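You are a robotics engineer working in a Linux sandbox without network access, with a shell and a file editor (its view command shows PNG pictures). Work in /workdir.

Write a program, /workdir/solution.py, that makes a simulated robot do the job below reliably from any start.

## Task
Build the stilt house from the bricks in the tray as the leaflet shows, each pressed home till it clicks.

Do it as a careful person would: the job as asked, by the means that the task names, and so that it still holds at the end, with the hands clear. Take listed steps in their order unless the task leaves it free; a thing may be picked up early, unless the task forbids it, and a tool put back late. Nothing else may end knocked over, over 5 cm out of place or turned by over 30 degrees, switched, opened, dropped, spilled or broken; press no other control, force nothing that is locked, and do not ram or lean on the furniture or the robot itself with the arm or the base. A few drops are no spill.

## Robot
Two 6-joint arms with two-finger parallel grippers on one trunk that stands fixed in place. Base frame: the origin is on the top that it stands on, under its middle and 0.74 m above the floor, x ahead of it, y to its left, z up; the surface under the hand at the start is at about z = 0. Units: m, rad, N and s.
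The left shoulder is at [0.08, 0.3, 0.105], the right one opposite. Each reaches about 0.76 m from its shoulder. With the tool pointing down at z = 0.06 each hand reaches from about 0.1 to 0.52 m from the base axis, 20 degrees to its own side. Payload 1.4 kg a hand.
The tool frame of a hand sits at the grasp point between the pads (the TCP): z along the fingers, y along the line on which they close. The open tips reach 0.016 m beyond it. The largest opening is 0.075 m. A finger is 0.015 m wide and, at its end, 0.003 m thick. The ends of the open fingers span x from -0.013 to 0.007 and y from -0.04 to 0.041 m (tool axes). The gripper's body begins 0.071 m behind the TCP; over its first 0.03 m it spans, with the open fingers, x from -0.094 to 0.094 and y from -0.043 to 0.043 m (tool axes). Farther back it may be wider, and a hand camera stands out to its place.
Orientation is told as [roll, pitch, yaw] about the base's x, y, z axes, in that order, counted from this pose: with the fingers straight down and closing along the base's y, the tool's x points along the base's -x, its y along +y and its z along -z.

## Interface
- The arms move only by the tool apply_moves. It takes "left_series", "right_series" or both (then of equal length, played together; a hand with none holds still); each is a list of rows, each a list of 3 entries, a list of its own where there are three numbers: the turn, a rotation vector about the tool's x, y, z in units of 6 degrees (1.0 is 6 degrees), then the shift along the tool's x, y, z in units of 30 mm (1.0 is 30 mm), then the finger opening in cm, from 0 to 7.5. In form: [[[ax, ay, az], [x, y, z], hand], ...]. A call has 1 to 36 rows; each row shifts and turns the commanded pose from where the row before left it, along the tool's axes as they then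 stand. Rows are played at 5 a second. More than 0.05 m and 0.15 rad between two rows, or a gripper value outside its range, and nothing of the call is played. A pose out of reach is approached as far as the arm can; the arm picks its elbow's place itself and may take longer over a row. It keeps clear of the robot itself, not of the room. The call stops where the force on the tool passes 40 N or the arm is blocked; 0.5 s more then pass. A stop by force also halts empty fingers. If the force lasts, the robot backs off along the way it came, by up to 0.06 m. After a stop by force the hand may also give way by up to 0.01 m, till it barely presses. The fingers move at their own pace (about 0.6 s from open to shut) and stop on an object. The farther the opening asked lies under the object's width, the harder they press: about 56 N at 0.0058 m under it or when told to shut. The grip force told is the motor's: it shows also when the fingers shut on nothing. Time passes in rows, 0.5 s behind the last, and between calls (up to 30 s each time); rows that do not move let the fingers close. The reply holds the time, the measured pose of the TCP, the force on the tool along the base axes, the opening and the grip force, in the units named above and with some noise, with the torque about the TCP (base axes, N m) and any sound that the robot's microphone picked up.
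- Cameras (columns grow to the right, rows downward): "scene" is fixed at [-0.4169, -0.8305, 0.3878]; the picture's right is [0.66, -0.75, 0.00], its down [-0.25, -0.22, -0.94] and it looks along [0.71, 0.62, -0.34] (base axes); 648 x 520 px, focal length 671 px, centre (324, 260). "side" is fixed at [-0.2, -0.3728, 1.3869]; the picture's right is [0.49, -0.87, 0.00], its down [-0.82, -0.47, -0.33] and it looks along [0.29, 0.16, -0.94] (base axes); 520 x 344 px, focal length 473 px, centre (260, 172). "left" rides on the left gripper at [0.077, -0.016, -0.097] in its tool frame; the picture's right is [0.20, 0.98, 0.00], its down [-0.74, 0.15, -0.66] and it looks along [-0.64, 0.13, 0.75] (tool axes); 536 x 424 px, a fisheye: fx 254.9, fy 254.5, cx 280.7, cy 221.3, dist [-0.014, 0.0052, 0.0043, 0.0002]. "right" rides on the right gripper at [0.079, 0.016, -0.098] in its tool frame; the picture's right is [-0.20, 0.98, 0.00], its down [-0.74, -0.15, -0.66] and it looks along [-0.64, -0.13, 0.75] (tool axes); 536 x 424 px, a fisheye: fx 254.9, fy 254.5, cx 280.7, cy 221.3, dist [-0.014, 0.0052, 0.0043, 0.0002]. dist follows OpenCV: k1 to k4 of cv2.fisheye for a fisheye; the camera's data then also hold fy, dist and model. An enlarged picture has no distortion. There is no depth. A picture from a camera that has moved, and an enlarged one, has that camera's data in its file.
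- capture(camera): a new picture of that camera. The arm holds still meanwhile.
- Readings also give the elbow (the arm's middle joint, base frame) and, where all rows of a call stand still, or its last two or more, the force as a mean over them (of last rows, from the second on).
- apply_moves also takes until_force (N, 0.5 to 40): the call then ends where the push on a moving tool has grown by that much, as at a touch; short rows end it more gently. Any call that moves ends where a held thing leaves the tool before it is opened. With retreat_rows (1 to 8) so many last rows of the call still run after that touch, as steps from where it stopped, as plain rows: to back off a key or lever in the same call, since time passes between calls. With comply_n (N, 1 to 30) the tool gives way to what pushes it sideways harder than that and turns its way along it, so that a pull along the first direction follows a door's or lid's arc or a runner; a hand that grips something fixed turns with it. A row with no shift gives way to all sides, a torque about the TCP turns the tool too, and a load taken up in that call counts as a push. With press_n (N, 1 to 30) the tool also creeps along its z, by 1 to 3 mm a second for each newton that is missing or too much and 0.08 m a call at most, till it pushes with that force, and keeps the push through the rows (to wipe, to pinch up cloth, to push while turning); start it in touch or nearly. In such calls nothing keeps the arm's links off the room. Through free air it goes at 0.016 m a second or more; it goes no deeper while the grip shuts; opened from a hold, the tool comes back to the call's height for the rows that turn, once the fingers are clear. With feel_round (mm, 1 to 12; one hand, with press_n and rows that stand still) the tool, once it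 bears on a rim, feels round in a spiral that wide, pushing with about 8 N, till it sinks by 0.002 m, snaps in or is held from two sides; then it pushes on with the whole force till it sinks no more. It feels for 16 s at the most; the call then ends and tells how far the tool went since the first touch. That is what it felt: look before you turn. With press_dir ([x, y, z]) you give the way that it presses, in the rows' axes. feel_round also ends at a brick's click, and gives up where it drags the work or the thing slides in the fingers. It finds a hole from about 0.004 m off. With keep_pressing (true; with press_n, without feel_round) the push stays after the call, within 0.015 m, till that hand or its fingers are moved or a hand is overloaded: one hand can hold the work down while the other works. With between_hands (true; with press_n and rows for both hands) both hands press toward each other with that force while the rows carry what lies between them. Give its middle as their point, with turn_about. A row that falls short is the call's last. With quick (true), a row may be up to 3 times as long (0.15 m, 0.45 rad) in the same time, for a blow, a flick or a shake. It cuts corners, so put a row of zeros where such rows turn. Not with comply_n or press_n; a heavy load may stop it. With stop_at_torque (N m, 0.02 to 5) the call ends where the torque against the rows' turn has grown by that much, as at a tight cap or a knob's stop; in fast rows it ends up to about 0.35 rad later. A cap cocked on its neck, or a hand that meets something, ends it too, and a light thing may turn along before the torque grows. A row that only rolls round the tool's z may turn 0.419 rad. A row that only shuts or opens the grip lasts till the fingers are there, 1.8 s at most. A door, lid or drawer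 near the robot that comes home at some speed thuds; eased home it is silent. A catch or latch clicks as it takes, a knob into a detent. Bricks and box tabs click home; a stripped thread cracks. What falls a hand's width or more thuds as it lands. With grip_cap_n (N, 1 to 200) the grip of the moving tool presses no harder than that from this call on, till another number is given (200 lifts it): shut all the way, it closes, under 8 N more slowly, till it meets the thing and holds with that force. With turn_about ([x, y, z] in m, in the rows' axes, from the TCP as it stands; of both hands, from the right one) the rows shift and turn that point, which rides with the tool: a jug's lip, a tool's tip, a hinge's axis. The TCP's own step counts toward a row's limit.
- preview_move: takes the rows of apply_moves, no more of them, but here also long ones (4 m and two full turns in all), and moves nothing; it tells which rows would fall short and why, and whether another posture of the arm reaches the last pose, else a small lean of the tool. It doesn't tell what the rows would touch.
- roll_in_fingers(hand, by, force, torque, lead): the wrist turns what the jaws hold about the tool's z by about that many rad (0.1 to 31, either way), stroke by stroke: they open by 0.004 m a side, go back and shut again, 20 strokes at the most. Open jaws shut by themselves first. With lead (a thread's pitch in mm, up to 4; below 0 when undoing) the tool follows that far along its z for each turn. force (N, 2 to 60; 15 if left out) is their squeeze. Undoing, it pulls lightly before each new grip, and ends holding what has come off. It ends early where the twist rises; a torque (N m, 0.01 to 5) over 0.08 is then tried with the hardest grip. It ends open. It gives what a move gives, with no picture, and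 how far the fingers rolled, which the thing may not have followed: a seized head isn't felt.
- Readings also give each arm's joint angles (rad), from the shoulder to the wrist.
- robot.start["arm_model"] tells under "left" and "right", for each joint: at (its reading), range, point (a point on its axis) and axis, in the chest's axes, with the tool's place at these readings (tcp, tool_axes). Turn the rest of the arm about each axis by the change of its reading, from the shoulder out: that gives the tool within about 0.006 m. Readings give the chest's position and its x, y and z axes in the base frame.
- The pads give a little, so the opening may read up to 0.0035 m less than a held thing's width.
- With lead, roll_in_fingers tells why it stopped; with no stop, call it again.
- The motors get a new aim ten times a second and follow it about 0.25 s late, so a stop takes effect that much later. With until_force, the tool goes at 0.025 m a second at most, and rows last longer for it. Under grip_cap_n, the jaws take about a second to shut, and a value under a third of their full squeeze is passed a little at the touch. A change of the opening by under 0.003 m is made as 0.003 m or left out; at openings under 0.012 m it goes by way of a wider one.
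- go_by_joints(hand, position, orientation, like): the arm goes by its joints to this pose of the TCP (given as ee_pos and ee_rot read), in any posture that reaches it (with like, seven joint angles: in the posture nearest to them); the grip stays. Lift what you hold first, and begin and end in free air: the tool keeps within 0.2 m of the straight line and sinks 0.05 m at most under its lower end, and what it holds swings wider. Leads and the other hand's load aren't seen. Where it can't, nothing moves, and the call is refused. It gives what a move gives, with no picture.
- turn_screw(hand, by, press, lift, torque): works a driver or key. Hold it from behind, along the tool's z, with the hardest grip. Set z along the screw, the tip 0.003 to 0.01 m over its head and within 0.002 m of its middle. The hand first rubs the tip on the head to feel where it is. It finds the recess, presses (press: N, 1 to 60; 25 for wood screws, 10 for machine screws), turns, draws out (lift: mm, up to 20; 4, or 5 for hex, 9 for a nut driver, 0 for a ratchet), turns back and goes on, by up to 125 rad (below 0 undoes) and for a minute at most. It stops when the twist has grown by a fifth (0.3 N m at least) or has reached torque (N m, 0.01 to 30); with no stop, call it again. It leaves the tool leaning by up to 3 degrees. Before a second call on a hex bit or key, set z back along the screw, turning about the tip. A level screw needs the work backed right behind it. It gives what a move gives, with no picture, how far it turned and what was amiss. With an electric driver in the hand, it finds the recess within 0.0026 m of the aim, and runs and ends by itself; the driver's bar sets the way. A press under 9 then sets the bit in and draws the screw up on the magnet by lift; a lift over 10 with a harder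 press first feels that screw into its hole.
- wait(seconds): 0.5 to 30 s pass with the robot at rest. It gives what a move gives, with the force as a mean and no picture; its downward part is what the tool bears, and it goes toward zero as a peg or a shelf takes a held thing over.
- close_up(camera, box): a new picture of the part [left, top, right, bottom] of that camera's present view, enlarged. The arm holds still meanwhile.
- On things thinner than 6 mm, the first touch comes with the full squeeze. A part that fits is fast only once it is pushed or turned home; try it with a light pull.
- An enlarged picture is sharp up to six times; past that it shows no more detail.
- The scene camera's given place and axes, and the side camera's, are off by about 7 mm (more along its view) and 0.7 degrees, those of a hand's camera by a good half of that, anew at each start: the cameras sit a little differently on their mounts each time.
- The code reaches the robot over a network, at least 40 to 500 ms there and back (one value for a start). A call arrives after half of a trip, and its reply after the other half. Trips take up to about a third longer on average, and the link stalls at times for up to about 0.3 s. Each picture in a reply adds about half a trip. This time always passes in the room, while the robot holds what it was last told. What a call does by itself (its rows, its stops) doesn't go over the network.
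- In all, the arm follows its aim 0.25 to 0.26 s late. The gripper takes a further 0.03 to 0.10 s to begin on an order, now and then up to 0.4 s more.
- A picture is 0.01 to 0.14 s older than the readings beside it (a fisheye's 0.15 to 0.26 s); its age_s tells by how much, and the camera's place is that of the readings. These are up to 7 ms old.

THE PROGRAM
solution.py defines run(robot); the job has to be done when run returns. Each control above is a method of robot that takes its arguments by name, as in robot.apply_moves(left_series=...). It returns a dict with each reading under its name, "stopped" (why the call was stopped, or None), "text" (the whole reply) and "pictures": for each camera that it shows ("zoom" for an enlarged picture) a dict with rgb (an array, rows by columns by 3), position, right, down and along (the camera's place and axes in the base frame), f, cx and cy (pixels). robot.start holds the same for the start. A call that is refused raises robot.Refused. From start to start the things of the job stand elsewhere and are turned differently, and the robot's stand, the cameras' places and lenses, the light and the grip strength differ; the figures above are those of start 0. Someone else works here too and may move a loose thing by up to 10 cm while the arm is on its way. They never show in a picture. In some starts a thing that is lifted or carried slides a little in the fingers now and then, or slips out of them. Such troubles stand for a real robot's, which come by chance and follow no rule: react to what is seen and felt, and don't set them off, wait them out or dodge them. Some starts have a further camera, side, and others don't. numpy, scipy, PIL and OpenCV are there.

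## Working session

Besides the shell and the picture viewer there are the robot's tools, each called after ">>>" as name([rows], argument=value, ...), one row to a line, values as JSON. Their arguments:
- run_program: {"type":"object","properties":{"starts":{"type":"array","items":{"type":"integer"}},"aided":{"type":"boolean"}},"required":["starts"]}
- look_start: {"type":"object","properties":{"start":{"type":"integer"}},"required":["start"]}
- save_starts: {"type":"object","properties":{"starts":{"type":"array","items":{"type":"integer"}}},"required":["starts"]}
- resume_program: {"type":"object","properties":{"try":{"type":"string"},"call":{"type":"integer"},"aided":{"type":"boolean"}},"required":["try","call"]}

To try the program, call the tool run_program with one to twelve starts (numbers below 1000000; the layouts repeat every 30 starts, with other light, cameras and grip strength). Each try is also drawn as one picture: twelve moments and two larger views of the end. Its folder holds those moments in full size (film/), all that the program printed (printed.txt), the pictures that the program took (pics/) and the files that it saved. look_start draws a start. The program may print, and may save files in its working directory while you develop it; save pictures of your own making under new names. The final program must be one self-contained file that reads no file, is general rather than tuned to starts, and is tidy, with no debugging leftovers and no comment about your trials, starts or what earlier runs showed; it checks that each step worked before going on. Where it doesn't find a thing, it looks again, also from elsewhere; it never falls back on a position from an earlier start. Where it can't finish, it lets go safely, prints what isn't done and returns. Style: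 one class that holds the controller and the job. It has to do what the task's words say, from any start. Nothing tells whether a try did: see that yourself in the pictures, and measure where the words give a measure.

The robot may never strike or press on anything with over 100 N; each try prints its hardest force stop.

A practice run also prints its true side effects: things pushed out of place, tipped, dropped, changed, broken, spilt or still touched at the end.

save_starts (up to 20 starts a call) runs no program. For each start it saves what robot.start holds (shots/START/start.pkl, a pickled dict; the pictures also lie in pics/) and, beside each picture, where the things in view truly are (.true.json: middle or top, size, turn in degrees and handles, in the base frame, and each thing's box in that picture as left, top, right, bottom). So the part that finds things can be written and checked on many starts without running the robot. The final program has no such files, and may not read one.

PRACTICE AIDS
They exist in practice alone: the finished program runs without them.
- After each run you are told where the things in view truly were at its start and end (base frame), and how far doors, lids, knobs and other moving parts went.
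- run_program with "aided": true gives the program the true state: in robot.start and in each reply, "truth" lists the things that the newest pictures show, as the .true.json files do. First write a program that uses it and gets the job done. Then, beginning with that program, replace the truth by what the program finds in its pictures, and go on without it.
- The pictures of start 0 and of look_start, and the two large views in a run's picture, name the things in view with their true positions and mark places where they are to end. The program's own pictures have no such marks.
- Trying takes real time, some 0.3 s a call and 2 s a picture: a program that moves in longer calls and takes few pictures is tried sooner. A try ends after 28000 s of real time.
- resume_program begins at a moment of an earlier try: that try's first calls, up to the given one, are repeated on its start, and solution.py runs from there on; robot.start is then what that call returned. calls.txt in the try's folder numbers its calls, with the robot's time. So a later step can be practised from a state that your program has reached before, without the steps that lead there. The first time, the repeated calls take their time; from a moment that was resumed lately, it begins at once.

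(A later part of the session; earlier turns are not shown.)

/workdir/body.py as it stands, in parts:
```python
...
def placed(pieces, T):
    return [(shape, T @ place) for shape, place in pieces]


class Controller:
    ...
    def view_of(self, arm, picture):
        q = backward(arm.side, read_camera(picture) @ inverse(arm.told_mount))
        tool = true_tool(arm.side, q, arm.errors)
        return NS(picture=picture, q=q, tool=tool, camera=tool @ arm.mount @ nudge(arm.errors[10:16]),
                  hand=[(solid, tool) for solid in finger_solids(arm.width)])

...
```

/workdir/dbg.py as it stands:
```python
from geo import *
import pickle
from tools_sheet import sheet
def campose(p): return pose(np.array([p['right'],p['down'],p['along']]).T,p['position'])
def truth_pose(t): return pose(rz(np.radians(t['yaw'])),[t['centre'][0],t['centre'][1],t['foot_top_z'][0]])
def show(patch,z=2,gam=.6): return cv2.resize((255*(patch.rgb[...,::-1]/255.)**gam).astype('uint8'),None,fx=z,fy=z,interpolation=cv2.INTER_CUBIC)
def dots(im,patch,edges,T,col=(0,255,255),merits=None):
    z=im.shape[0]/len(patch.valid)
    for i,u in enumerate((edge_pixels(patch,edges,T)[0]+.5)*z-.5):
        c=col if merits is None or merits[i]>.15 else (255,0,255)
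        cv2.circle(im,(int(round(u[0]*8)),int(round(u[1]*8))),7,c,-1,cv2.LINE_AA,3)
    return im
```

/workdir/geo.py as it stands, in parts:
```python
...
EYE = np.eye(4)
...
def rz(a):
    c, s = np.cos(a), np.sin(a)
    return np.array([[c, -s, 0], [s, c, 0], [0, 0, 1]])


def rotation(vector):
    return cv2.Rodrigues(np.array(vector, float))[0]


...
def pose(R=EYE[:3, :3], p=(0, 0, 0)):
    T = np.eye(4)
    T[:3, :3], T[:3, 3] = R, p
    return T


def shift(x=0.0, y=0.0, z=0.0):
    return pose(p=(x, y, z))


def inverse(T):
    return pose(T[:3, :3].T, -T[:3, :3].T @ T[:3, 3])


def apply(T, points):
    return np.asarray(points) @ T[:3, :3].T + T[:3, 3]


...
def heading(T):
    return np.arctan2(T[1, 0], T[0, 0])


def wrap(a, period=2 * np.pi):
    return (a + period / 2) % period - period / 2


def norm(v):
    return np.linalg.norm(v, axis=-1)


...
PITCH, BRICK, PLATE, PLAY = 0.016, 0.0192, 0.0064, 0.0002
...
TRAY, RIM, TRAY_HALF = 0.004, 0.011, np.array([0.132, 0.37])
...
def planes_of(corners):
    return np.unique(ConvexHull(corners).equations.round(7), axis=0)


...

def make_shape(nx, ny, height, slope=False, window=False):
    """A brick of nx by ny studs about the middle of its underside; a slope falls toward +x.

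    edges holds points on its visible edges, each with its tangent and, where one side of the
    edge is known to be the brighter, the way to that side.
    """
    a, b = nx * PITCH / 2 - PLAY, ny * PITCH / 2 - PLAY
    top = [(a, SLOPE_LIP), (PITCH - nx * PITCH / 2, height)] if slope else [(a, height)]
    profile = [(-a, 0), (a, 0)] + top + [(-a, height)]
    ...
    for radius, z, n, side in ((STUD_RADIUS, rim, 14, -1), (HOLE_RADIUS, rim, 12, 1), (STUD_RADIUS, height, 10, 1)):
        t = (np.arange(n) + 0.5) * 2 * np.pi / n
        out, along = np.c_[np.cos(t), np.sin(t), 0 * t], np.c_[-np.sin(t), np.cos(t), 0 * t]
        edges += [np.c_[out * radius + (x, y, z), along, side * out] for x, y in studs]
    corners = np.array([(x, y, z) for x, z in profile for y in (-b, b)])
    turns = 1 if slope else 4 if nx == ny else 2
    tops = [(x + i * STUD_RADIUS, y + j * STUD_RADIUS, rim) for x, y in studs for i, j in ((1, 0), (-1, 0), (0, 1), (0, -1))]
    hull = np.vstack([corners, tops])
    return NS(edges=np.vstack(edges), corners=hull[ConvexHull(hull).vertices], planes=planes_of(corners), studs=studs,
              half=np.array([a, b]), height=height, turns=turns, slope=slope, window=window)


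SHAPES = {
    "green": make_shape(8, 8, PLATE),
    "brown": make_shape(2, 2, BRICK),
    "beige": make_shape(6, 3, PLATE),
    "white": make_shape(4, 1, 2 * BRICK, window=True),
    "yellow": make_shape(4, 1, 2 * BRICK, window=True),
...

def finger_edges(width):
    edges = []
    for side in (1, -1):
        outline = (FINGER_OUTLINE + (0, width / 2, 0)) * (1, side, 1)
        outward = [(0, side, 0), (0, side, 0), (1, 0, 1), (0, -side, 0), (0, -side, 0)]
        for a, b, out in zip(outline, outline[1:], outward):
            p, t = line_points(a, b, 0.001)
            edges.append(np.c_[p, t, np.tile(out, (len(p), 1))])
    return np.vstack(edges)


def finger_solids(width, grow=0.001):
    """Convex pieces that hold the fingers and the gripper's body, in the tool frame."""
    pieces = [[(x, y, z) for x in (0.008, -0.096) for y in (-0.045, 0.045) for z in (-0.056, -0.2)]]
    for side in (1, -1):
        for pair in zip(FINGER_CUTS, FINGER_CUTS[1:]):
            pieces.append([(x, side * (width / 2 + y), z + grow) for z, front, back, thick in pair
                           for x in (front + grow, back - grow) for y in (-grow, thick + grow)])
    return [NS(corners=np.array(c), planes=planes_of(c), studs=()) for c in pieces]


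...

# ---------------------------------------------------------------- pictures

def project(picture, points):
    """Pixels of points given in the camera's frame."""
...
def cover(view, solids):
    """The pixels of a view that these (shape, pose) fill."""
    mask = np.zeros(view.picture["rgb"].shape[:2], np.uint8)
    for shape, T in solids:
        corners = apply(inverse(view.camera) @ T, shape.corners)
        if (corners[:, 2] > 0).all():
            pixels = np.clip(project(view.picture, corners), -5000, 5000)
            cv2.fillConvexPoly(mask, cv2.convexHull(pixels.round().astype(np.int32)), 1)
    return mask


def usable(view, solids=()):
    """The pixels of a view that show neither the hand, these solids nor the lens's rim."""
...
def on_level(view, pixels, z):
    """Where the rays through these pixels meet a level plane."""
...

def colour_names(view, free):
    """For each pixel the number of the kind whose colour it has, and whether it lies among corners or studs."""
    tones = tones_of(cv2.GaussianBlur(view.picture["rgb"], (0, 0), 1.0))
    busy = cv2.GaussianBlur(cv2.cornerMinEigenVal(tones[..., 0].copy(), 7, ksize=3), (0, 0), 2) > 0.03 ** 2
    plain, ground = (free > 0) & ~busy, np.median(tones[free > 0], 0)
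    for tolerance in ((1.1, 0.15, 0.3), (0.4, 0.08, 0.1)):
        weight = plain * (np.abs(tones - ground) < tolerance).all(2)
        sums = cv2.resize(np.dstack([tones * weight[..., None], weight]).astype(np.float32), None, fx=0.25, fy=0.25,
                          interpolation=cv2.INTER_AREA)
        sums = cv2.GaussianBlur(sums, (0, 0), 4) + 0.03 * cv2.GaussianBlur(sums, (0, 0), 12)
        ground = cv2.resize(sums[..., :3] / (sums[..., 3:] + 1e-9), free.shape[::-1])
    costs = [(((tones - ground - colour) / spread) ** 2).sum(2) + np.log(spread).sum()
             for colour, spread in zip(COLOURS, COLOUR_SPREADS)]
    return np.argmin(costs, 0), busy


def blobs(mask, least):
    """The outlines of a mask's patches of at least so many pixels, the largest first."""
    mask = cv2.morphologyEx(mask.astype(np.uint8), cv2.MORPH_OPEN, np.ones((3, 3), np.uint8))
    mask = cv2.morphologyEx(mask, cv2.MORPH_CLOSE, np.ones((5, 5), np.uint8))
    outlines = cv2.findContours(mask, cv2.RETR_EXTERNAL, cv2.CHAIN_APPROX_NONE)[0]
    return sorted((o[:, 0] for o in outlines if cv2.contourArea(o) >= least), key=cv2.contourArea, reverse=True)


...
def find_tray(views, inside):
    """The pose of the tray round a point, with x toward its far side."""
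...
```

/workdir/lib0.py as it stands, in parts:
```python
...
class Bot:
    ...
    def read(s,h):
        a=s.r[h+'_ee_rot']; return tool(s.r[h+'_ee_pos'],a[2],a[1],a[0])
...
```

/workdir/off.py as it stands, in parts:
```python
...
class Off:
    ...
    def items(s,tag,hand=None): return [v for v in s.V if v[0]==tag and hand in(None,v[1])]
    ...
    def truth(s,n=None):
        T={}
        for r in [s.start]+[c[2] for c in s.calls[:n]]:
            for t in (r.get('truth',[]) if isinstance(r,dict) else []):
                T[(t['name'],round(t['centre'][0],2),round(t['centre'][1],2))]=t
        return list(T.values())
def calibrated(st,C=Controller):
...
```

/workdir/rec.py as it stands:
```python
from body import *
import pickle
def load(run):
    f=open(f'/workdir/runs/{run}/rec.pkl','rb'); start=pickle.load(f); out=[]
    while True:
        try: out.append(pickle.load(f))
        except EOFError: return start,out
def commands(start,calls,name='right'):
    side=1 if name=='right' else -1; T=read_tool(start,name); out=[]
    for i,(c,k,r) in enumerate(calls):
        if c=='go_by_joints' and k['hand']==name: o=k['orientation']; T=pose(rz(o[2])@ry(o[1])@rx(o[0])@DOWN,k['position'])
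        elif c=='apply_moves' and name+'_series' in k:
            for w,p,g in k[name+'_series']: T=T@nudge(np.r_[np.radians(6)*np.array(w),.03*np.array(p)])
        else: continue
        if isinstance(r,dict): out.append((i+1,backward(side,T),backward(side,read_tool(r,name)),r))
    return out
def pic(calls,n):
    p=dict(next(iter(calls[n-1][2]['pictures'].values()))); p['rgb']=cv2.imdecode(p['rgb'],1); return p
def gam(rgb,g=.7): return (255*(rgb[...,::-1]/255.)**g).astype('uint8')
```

View /workdir/v/a.png

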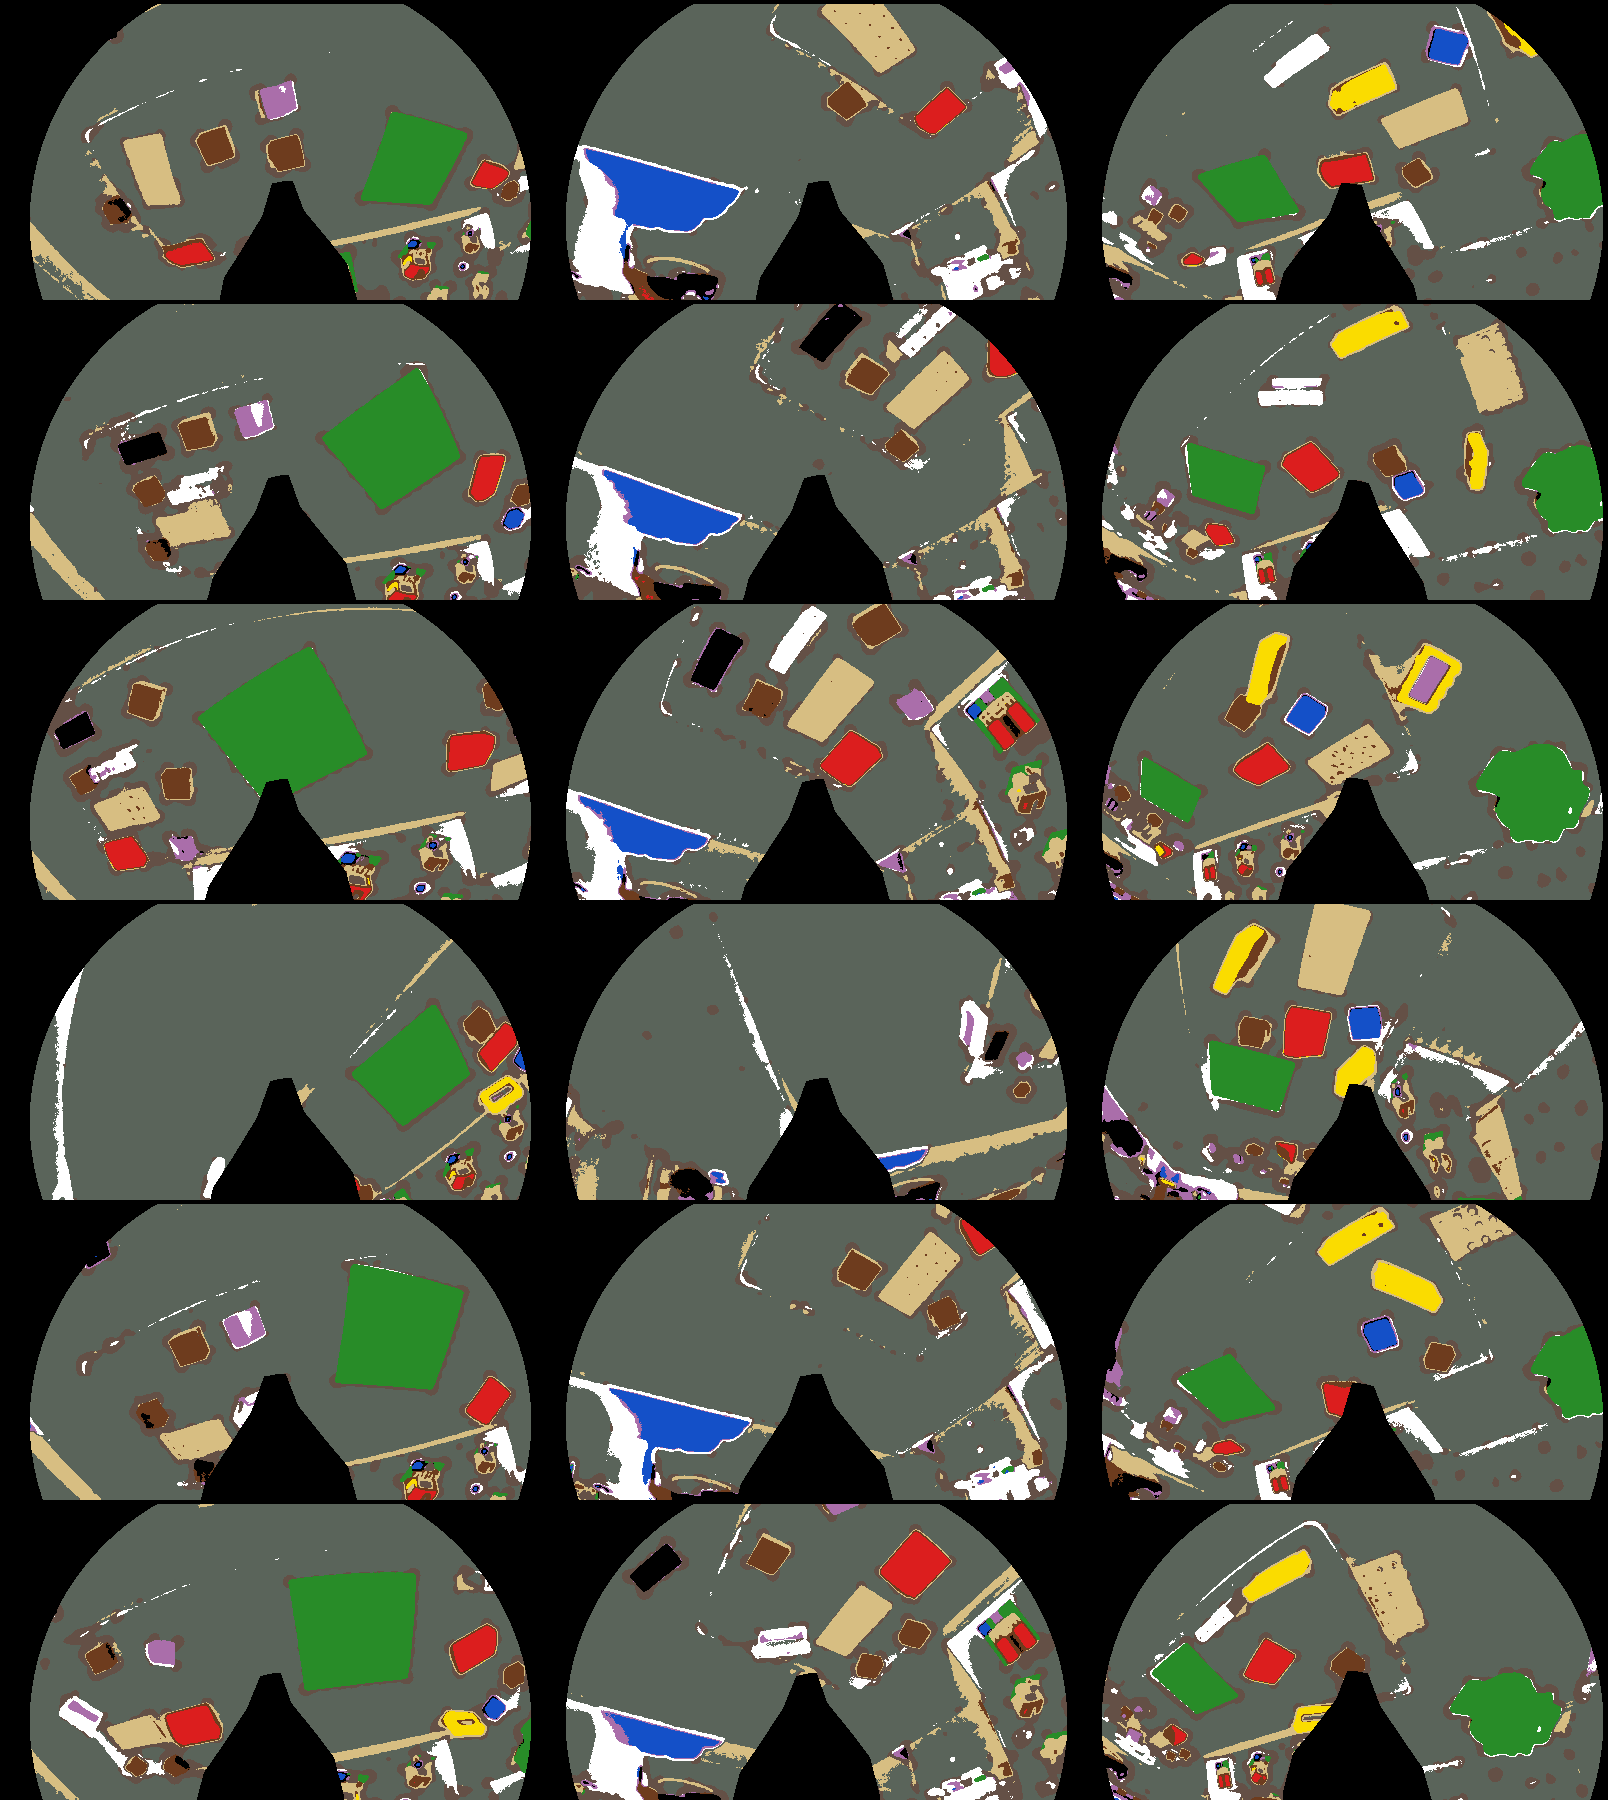

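```bash
cd /workdir && python3 - <<'E'
s=open('geo.py').read()
s=s.replace('''def make_shape(nx''','''def rests_of(corners, centre, turns):
    """The poses in which a shape can lie on the level z = 0 with its centre over the origin, upright first."""
    rests = []
    for plane in sorted(planes_of(corners), key=lambda p: p[2]):
        axis = np.cross(plane[:3], (0, 0, -1)) + (1e-9, 0, 0)
        T = pose(rotation(axis / norm(axis) * np.arccos(np.clip(-plane[2], -1, 1))))
        T = shift(*-apply(T, centre)[:2], -plane[3]) @ T
        feet = apply(T, corners)
        stable = ConvexHull(feet[feet[:, 2] < 3e-4, :2]).equations[:, 2].max() < -0.13 * apply(T, centre)[2]
        if stable and not any(norm(rz(2 * np.pi * k / turns) @ T[2, :3] - R[2, :3]) < 0.2 for k in range(turns) for R in rests):
            rests.append(T)
    return rests


def make_shape(nx''')
s=s.replace('''    return NS(edges=np.vstack(edges), corners=hull[ConvexHull(hull).vertices], planes=planes_of(corners), studs=studs,
              half=np.array([a, b]), height=height, turns=turns, slope=slope, window=window)
''','''    hull, centre = hull[ConvexHull(hull).vertices], np.array([0, 0, height / 2])
    return NS(edges=np.vstack(edges), corners=hull, planes=planes_of(corners), studs=studs, half=np.array([a, b]),
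              height=height, centre=centre, rests=rests_of(hull, centre, turns), turns=turns, slope=slope, window=window)
''')
s=s.replace('''def colour_names(view, free):
    """For each pixel the number of the kind whose colour it has, and whether it lies among corners or studs."""''','''def colour_names(view, free):
    """For each pixel the number of the kind whose colour it has."""''').replace("return np.argmin(costs, 0), busy","return np.argmin(costs, 0)")
s=s.replace('''def blobs(mask, least):
    """The outlines of a mask's patches of at least so many pixels, the largest first."""
    mask = cv2.morphologyEx(mask.astype(np.uint8), cv2.MORPH_OPEN, np.ones((3, 3), np.uint8))
    mask = cv2.morphologyEx(mask, cv2.MORPH_CLOSE, np.ones((5, 5), np.uint8))
''','''def blobs(mask, least):
    """The outlines of a mask's patches of at least so many pixels, the largest first."""
    mask = mask.astype(np.uint8)
    for operation, size in ((cv2.MORPH_OPEN, 3), (cv2.MORPH_CLOSE, 5), (cv2.MORPH_OPEN, 7)):
        mask = cv2.morphologyEx(mask, operation, cv2.getStructuringElement(cv2.MORPH_ELLIPSE, (size, size)))
''')
s=s.replace('''def finger_edges''','''def solid(corners):
    return NS(corners=np.array(corners), planes=planes_of(corners), studs=())


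def box(xs, ys, zs):
    return solid([(x, y, z) for x in xs for y in ys for z in zs])


# In the tray's frame: its rim, and the leaflet's stand, which leans back behind it.
RIMS = ([box(side * TRAY_HALF[0] + np.array([-0.004, 0.004]), TRAY_HALF[1] * np.array([-1, 1]), (0, RIM)) for side in (1, -1)]
        + [box(TRAY_HALF[0] * np.array([-1, 1]), side * TRAY_HALF[1] + np.array([-0.004, 0.004]), (0, RIM)) for side in (1, -1)])
LEAFLET = solid([(x, y, z) for x, z in ((0.145, 0), (0.285, 0.275), (0.33, 0)) for y in (-0.21, 0.24)])


def finger_edges''')
s=s.replace("return [NS(corners=np.array(c), planes=planes_of(c), studs=()) for c in pieces]","return [solid(corners) for corners in pieces]")
s=s.replace('''        if (corners[:, 2] > 0).all():
            pixels = np.clip(project(view.picture, corners), -5000, 5000)
''','''        corners = corners[corners[:, 2] > 0]
        if len(corners) > 2:
            pixels = np.clip(project(view.picture, corners), -5000, 5000)
''')
open('geo.py','w').write(s)
E
cat > see.py <<'E'
from body import *

KINDS = list(SHAPES)
# The house as the leaflet shows it, step by step: kind, the middle's column and row on the base
# (columns from the left, rows from the back), the height in plates and the quarter turns.
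STEPS = [("brown", 1.5, 0.5, 0, 0), ("brown", 5.5, 0.5, 0, 0), ("brown", 1.5, 4.5, 0, 0), ("brown", 5.5, 4.5, 0, 0),
         ("beige", 2, 2.5, 3, 1), ("beige", 5, 2.5, 3, 1),
         ("white", 3.5, 0, 4, 0), ("white", 3.5, 3, 4, 0),
         ("yellow", 1, 1.5, 4, 1), ("yellow", 6, 1.5, 4, 1),
         ("red", 2, 1.5, 10, 2), ("red", 5, 1.5, 10, 0),
         ("black", 3.5, 1.5, 13, 1), ("grey", 3.5, 6.5, 0, 3), ("blue", 6.5, 6.5, 0, 0)]
HOUSE = [(kind, pose(rz(turns * np.pi / 2), ((column - 3.5) * PITCH, (3.5 - row) * PITCH, (1 + level) * PLATE)))
         for kind, column, row, level, turns in STEPS]


class Seer(Controller):
    def __init__(self, robot):
        super().__init__(robot)
        self.base = self.tray = None
        self.built = [(SHAPES["green"], EYE)]
        self.parts = []

    def snapshot(self, arm):
        return self.view_of(arm, self.robot.capture(camera=arm.name)["pictures"][arm.name])

    def floor(self, point):
        """The height of the tray or the table at a point."""
        return TRAY if (np.abs(apply(inverse(self.tray), point)[:2]) < TRAY_HALF).all() else 0.0

    def house(self):
        return placed(self.built, self.base)

    def loose(self, but=None):
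        return [(part.shape, part.T) for part in self.parts if part is not but]

    def missing(self, kind):
        wanted = [k for k, _ in HOUSE[len(self.built) - 1:]].count(kind)
        return wanted - [part.kind for part in self.parts].count(kind)

    def scan(self, arm, farthest=0.42):
        """Look round from here: forget the loose parts that have gone and find those that are not known."""
        view = self.snapshot(arm)
        free = usable(view, self.house() + [(LEAFLET, self.tray)])
        names = colour_names(view, free)

        def share(part):
            """How much of a part is in view, and how much of that has its colour."""
            away = norm(part.T[:3, 3] - view.camera[:3, 3])
            nearer = [(shape, T) for shape, T in self.loose(part) if norm(T[:3, 3] - view.camera[:3, 3]) < away]
            area = cover(view, [(part.shape, part.T)]) > 0
            seen = names[area & (free > cover(view, nearer))] == KINDS.index(part.kind)
            return len(seen) / (area.sum() + 1) * (away < farthest), seen.sum() / (len(seen) + 1)

        self.parts = [p for p, (seen, same) in zip(self.parts, list(map(share, self.parts))) if seen < 0.6 or same > 0.2]
        for kind in ("red", "blue", "yellow", "brown", "black", "grey", "beige", "white"):
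            shape, mask = SHAPES[kind], (names == KINDS.index(kind)) & (free > 0)
            for _ in range(8):
                known = cv2.dilate(cover(view, self.loose()), np.ones((7, 7), np.uint8))
                outlines = blobs(mask & (known == 0), 120)
                if not outlines:
                    break
                blob = cv2.fillPoly(0 * free, outlines[:1], 1) > 0
                centre = on_level(view, np.argwhere(blob).mean(0)[::-1], TRAY + 0.6 * shape.height)[0]
                size = blob.sum() / (cover(view, [(shape, shift(*centre[:2]))]).sum() + 1)
                spread = norm(on_level(view, outlines[0], centre[2]) - centre).max() - norm(shape.half)
                part = None
                if 0.3 < size < 4 and spread < 0.07 and norm(centre - view.camera[:3, 3]) < farthest:
                    part = self.identify(arm, view, kind, centre, 0.012 + np.clip(max(spread, 0.03 - 0.04 * size), 0, 0.03))
                if DEBUG: print('   ',kind,(centre*1e3).round(),'size %.2f spread %.3f'%(size,spread),part and ('%.2f'%part.score,part.T[2,2].round(1),np.round(share(part),2)))
                if part and part.score > 0.25 and share(part)[0] > 0.6 and share(part)[1] > 0.4:
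                    self.parts = [p for p in self.parts if norm(p.T[:3, 3] - part.T[:3, 3]) > 0.014] + [part]
                else:
                    mask &= ~blob

    def identify(self, arm, view, kind, centre, reach):
        """The likeliest pose of a part of this kind near a point."""
        shape, fits = SHAPES[kind], []
        view = self.look(arm, centre, norm(shape.half) + reach + 0.015) or view
        for rest in shape.rests:
            turns = np.arange(0, 2 * np.pi / (1 if fits else shape.turns), np.radians(9))
            fits.append((self.fit(view, [(shape, rest)], shift(*centre[:2], self.floor(centre)), LYING, reach, turns,
                                  self.house() + self.loose()), rest))
            if fits[0][0].score > 0.4 or self.missing(kind) <= 0:
                break
        fit, rest = max(fits, key=lambda f: f[0].score)
        return NS(kind=kind, shape=shape, T=fit.T @ rest, score=fit.score)

LYING = (0.004, 0.004, 0.1, 0.03, 0.03, 0.002)
DEBUG = False
E
cat > t17.py <<'E'
from off import *
import see,sys
from see import Seer
print({k:[tuple(r[2,:3].round(1).tolist()) for r in s.rests] for k,s in SHAPES.items()})
class S(Seer):
    def look(s,*a): return None
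    def snapshot(s,a): return s.v
for st in map(int,sys.argv[1:]):
    see.DEBUG=len(sys.argv)==2
    o=calibrated(st,S); c=o.c; it=o.items('survey'); c.tray=find_tray([o.view(v) for v in it],c.base[:3,3]); t=time.process_time()
    for v in it:
        c.v=o.view(v); n=len(c.parts); c.scan(getattr(c,v[1]))
        if see.DEBUG: print(v[1],n,len(c.parts))
    tr=truth_pose([t for t in o.truth() if 'green base' in t['name']][-1]); fix=c.base@pose(rz(np.round(wrap(heading(tr)-heading(c.base))/(np.pi/2))*np.pi/2))@inverse(tr)
    out=[]
    for p in c.parts:
        ts=[fix@truth_pose(t) for t in o.truth() if t['name'].startswith(p.kind)]; T=min(ts,key=lambda T:norm(T[:2,3]-p.T[:2,3]))
        out.append('%s %.2f %.0fmm %.0fd%s'%(p.kind,p.score,norm(T[:2,3]-p.T[:2,3])*1e3,np.degrees(wrap(heading(T)-heading(p.T),2*np.pi/p.shape.turns)),' LYING'*int(p.T[2,2]<.9)))
    print(st,len(c.parts),'%.1fs'%(time.process_time()-t),{k:c.missing(k) for k in see.KINDS[1:] if c.missing(k)},'; '.join(out))
E
python3 t17.py 33 44 49 54 59 42
```

```text
{'green': [(0.0, 0.0, 1.0), (0.0, 0.0, -1.0)], 'brown': [(0.0, 0.0, 1.0), (1.0, 0.0, 0.0), (0.0, 0.0, -1.0)], 'beige': [(0.0, 0.0, 1.0), (0.0, 1.0, 0.0), (0.0, 0.0, -1.0)], 'white': [(0.0, 0.0, 1.0), (1.0, 0.0, 0.0), (0.0, 1.0, 0.0), (0.0, 0.0, -1.0)], 'yellow': [(0.0, 0.0, 1.0), (1.0, 0.0, 0.0), (0.0, 1.0, 0.0), (0.0, 0.0, -1.0)], 'red': [(0.0, 0.0, 1.0), (1.0, 0.0, 0.0), (0.0, 1.0, 0.0), (0.0, -1.0, 0.0), (-0.4, 0.0, -0.9)], 'black': [(0.0, 0.0, 1.0), (0.0, 1.0, 0.0), (0.0, 0.0, -1.0)], 'grey': [(0.0, 0.0, 1.0), (1.0, 0.0, 0.0), (0.0, 1.0, 0.0), (0.0, -1.0, 0.0), (-0.7, 0.0, -0.7)], 'blue': [(0.0, 0.0, 1.0), (1.0, 0.0, 0.0), (0.0, 0.0, -1.0)]}
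33 16 9.7s {'beige': -1} red 0.37 12mm -0d LYING; brown 0.42 9mm -3d; brown 0.38 6mm 2d LYING; black 0.52 6mm -1d LYING; beige 0.47 6mm -0d LYING; brown 0.39 2mm -2d LYING; grey 0.44 3mm -1d; red 0.38 4mm -0d LYING; yellow 0.39 29mm 17d LYING; white 0.30 2mm 0d; white 0.41 0mm 0d LYING; beige 0.38 605mm 89d LYING; blue 0.37 18mm 38d LYING; yellow 0.32 8mm 2d LYING; beige 0.29 2mm -1d; brown 0.28 28mm -1d LYING
44 16 7.7s {'white': -1} red 0.45 9mm 1d; brown 0.42 6mm -1d; brown 0.36 8mm 2d; brown 0.37 7mm -0d LYING; black 0.46 3mm -0d LYING; grey 0.44 4mm -1d; beige 0.51 4mm -1d LYING; white 0.42 4mm -0d; red 0.40 5mm -0d; yellow 0.42 6mm 4d LYING; brown 0.27 5mm -1d LYING; white 0.35 4mm -2d LYING; blue 0.39 12mm 4d LYING; yellow 0.44 8mm 2d LYING; beige 0.35 8mm 0d LYING; white 0.26 289mm 10d
49 18 8.6s {'grey': -3} red 0.41 3mm -1d LYING; brown 0.51 1mm -0d; brown 0.41 1mm -1d; black 0.54 3mm -0d LYING; grey 0.40 318mm -98d LYING; grey 0.41 2mm 1d; beige 0.49 1mm 1d LYING; white 0.31 0mm -0d; red 0.49 4mm 0d; brown 0.43 2mm 0d; yellow 0.39 6mm -0d; grey 0.45 396mm -98d; white 0.38 3mm -0d; blue 0.39 4mm 1d; brown 0.50 3mm 1d; beige 0.42 4mm 0d; yellow 0.37 19mm 1d LYING; grey 0.44 745mm -98d
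54 10 8.4s {'brown': 3, 'beige': 1, 'grey': 1} brown 0.34 3mm -2d; white 0.36 3mm -1d LYING; yellow 0.34 6mm 0d LYING; white 0.35 3mm -1d; red 0.47 1mm -0d LYING; blue 0.34 7mm 2d LYING; beige 0.47 2mm -0d LYING; red 0.31 1mm -3d LYING; black 0.35 6mm -1d LYING; yellow 0.41 8mm -2d LYING
59 16 10.6s {'beige': -1} red 0.42 4mm 1d; brown 0.50 1mm 0d; brown 0.42 4mm 1d; brown 0.42 2mm 1d LYING; black 0.47 2mm 1d LYING; grey 0.53 2mm 1d; beige 0.49 1mm 0d LYING; red 0.43 5mm 2d LYING; white 0.37 4mm 1d; blue 0.37 6mm 3d LYING; yellow 0.42 6mm 0d; white 0.30 2mm 0d; beige 0.34 495mm -89d LYING; yellow 0.41 9mm 1d LYING; brown 0.34 2mm -1d LYING; beige 0.29 3mm 0d
42 16 13.2s {'grey': -1} red 0.40 3mm 1d LYING; brown 0.29 3mm -4d; brown 0.30 13mm -33d LYING; brown 0.28 11mm -9d LYING; black 0.37 2mm -1d LYING; grey 0.46 5mm -1d LYING; grey 0.28 189mm -27d; beige 0.46 1mm -0d LYING; red 0.43 1mm 1d LYING; yellow 0.34 4mm 3d LYING; brown 0.30 6mm -2d LYING; beige 0.40 6mm -1d LYING; yellow 0.33 6mm 2d LYING; white 0.36 2mm -0d LYING; white 0.30 3mm -0d; blue 0.54 1mm -1d
```

```bash
cd /workdir
python3 - <<'E'
import cv2,numpy as np,pickle
from dbg import *
ims=[]
for n in (0,9):
    s=pickle.load(open(f'/workdir/shots/{n}/start.pkl','rb')); p=s['pictures']['scene']; im=cv2.resize(p['rgb'][...,::-1],None,fx=2,fy=2); C=inverse(campose(p))
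    t=np.linspace(0,6.3,40)
    def ring(c,r,z,col):
        for u in project(p,apply(C,np.c_[c[0]+r*np.cos(t),c[1]+r*np.sin(t),z+0*t])): cv2.circle(im,(int(2*u[0]),int(2*u[1])),1,col,-1)
    ring((0,0),.055,0,(0,255,255)); ring((0,0),.055,.05,(0,255,0))
    for z in(.1,.2,.3): ring((0,0),.03,z,(0,255,0))
    for z in(0,.05,.1,.15): ring((.06,-.3),.045,z,(255,0,255))
    ims.append(im[100:900,:800])
cv2.imwrite('v/a.png',np.hstack(ims))
E
```

```text
(no output)
```

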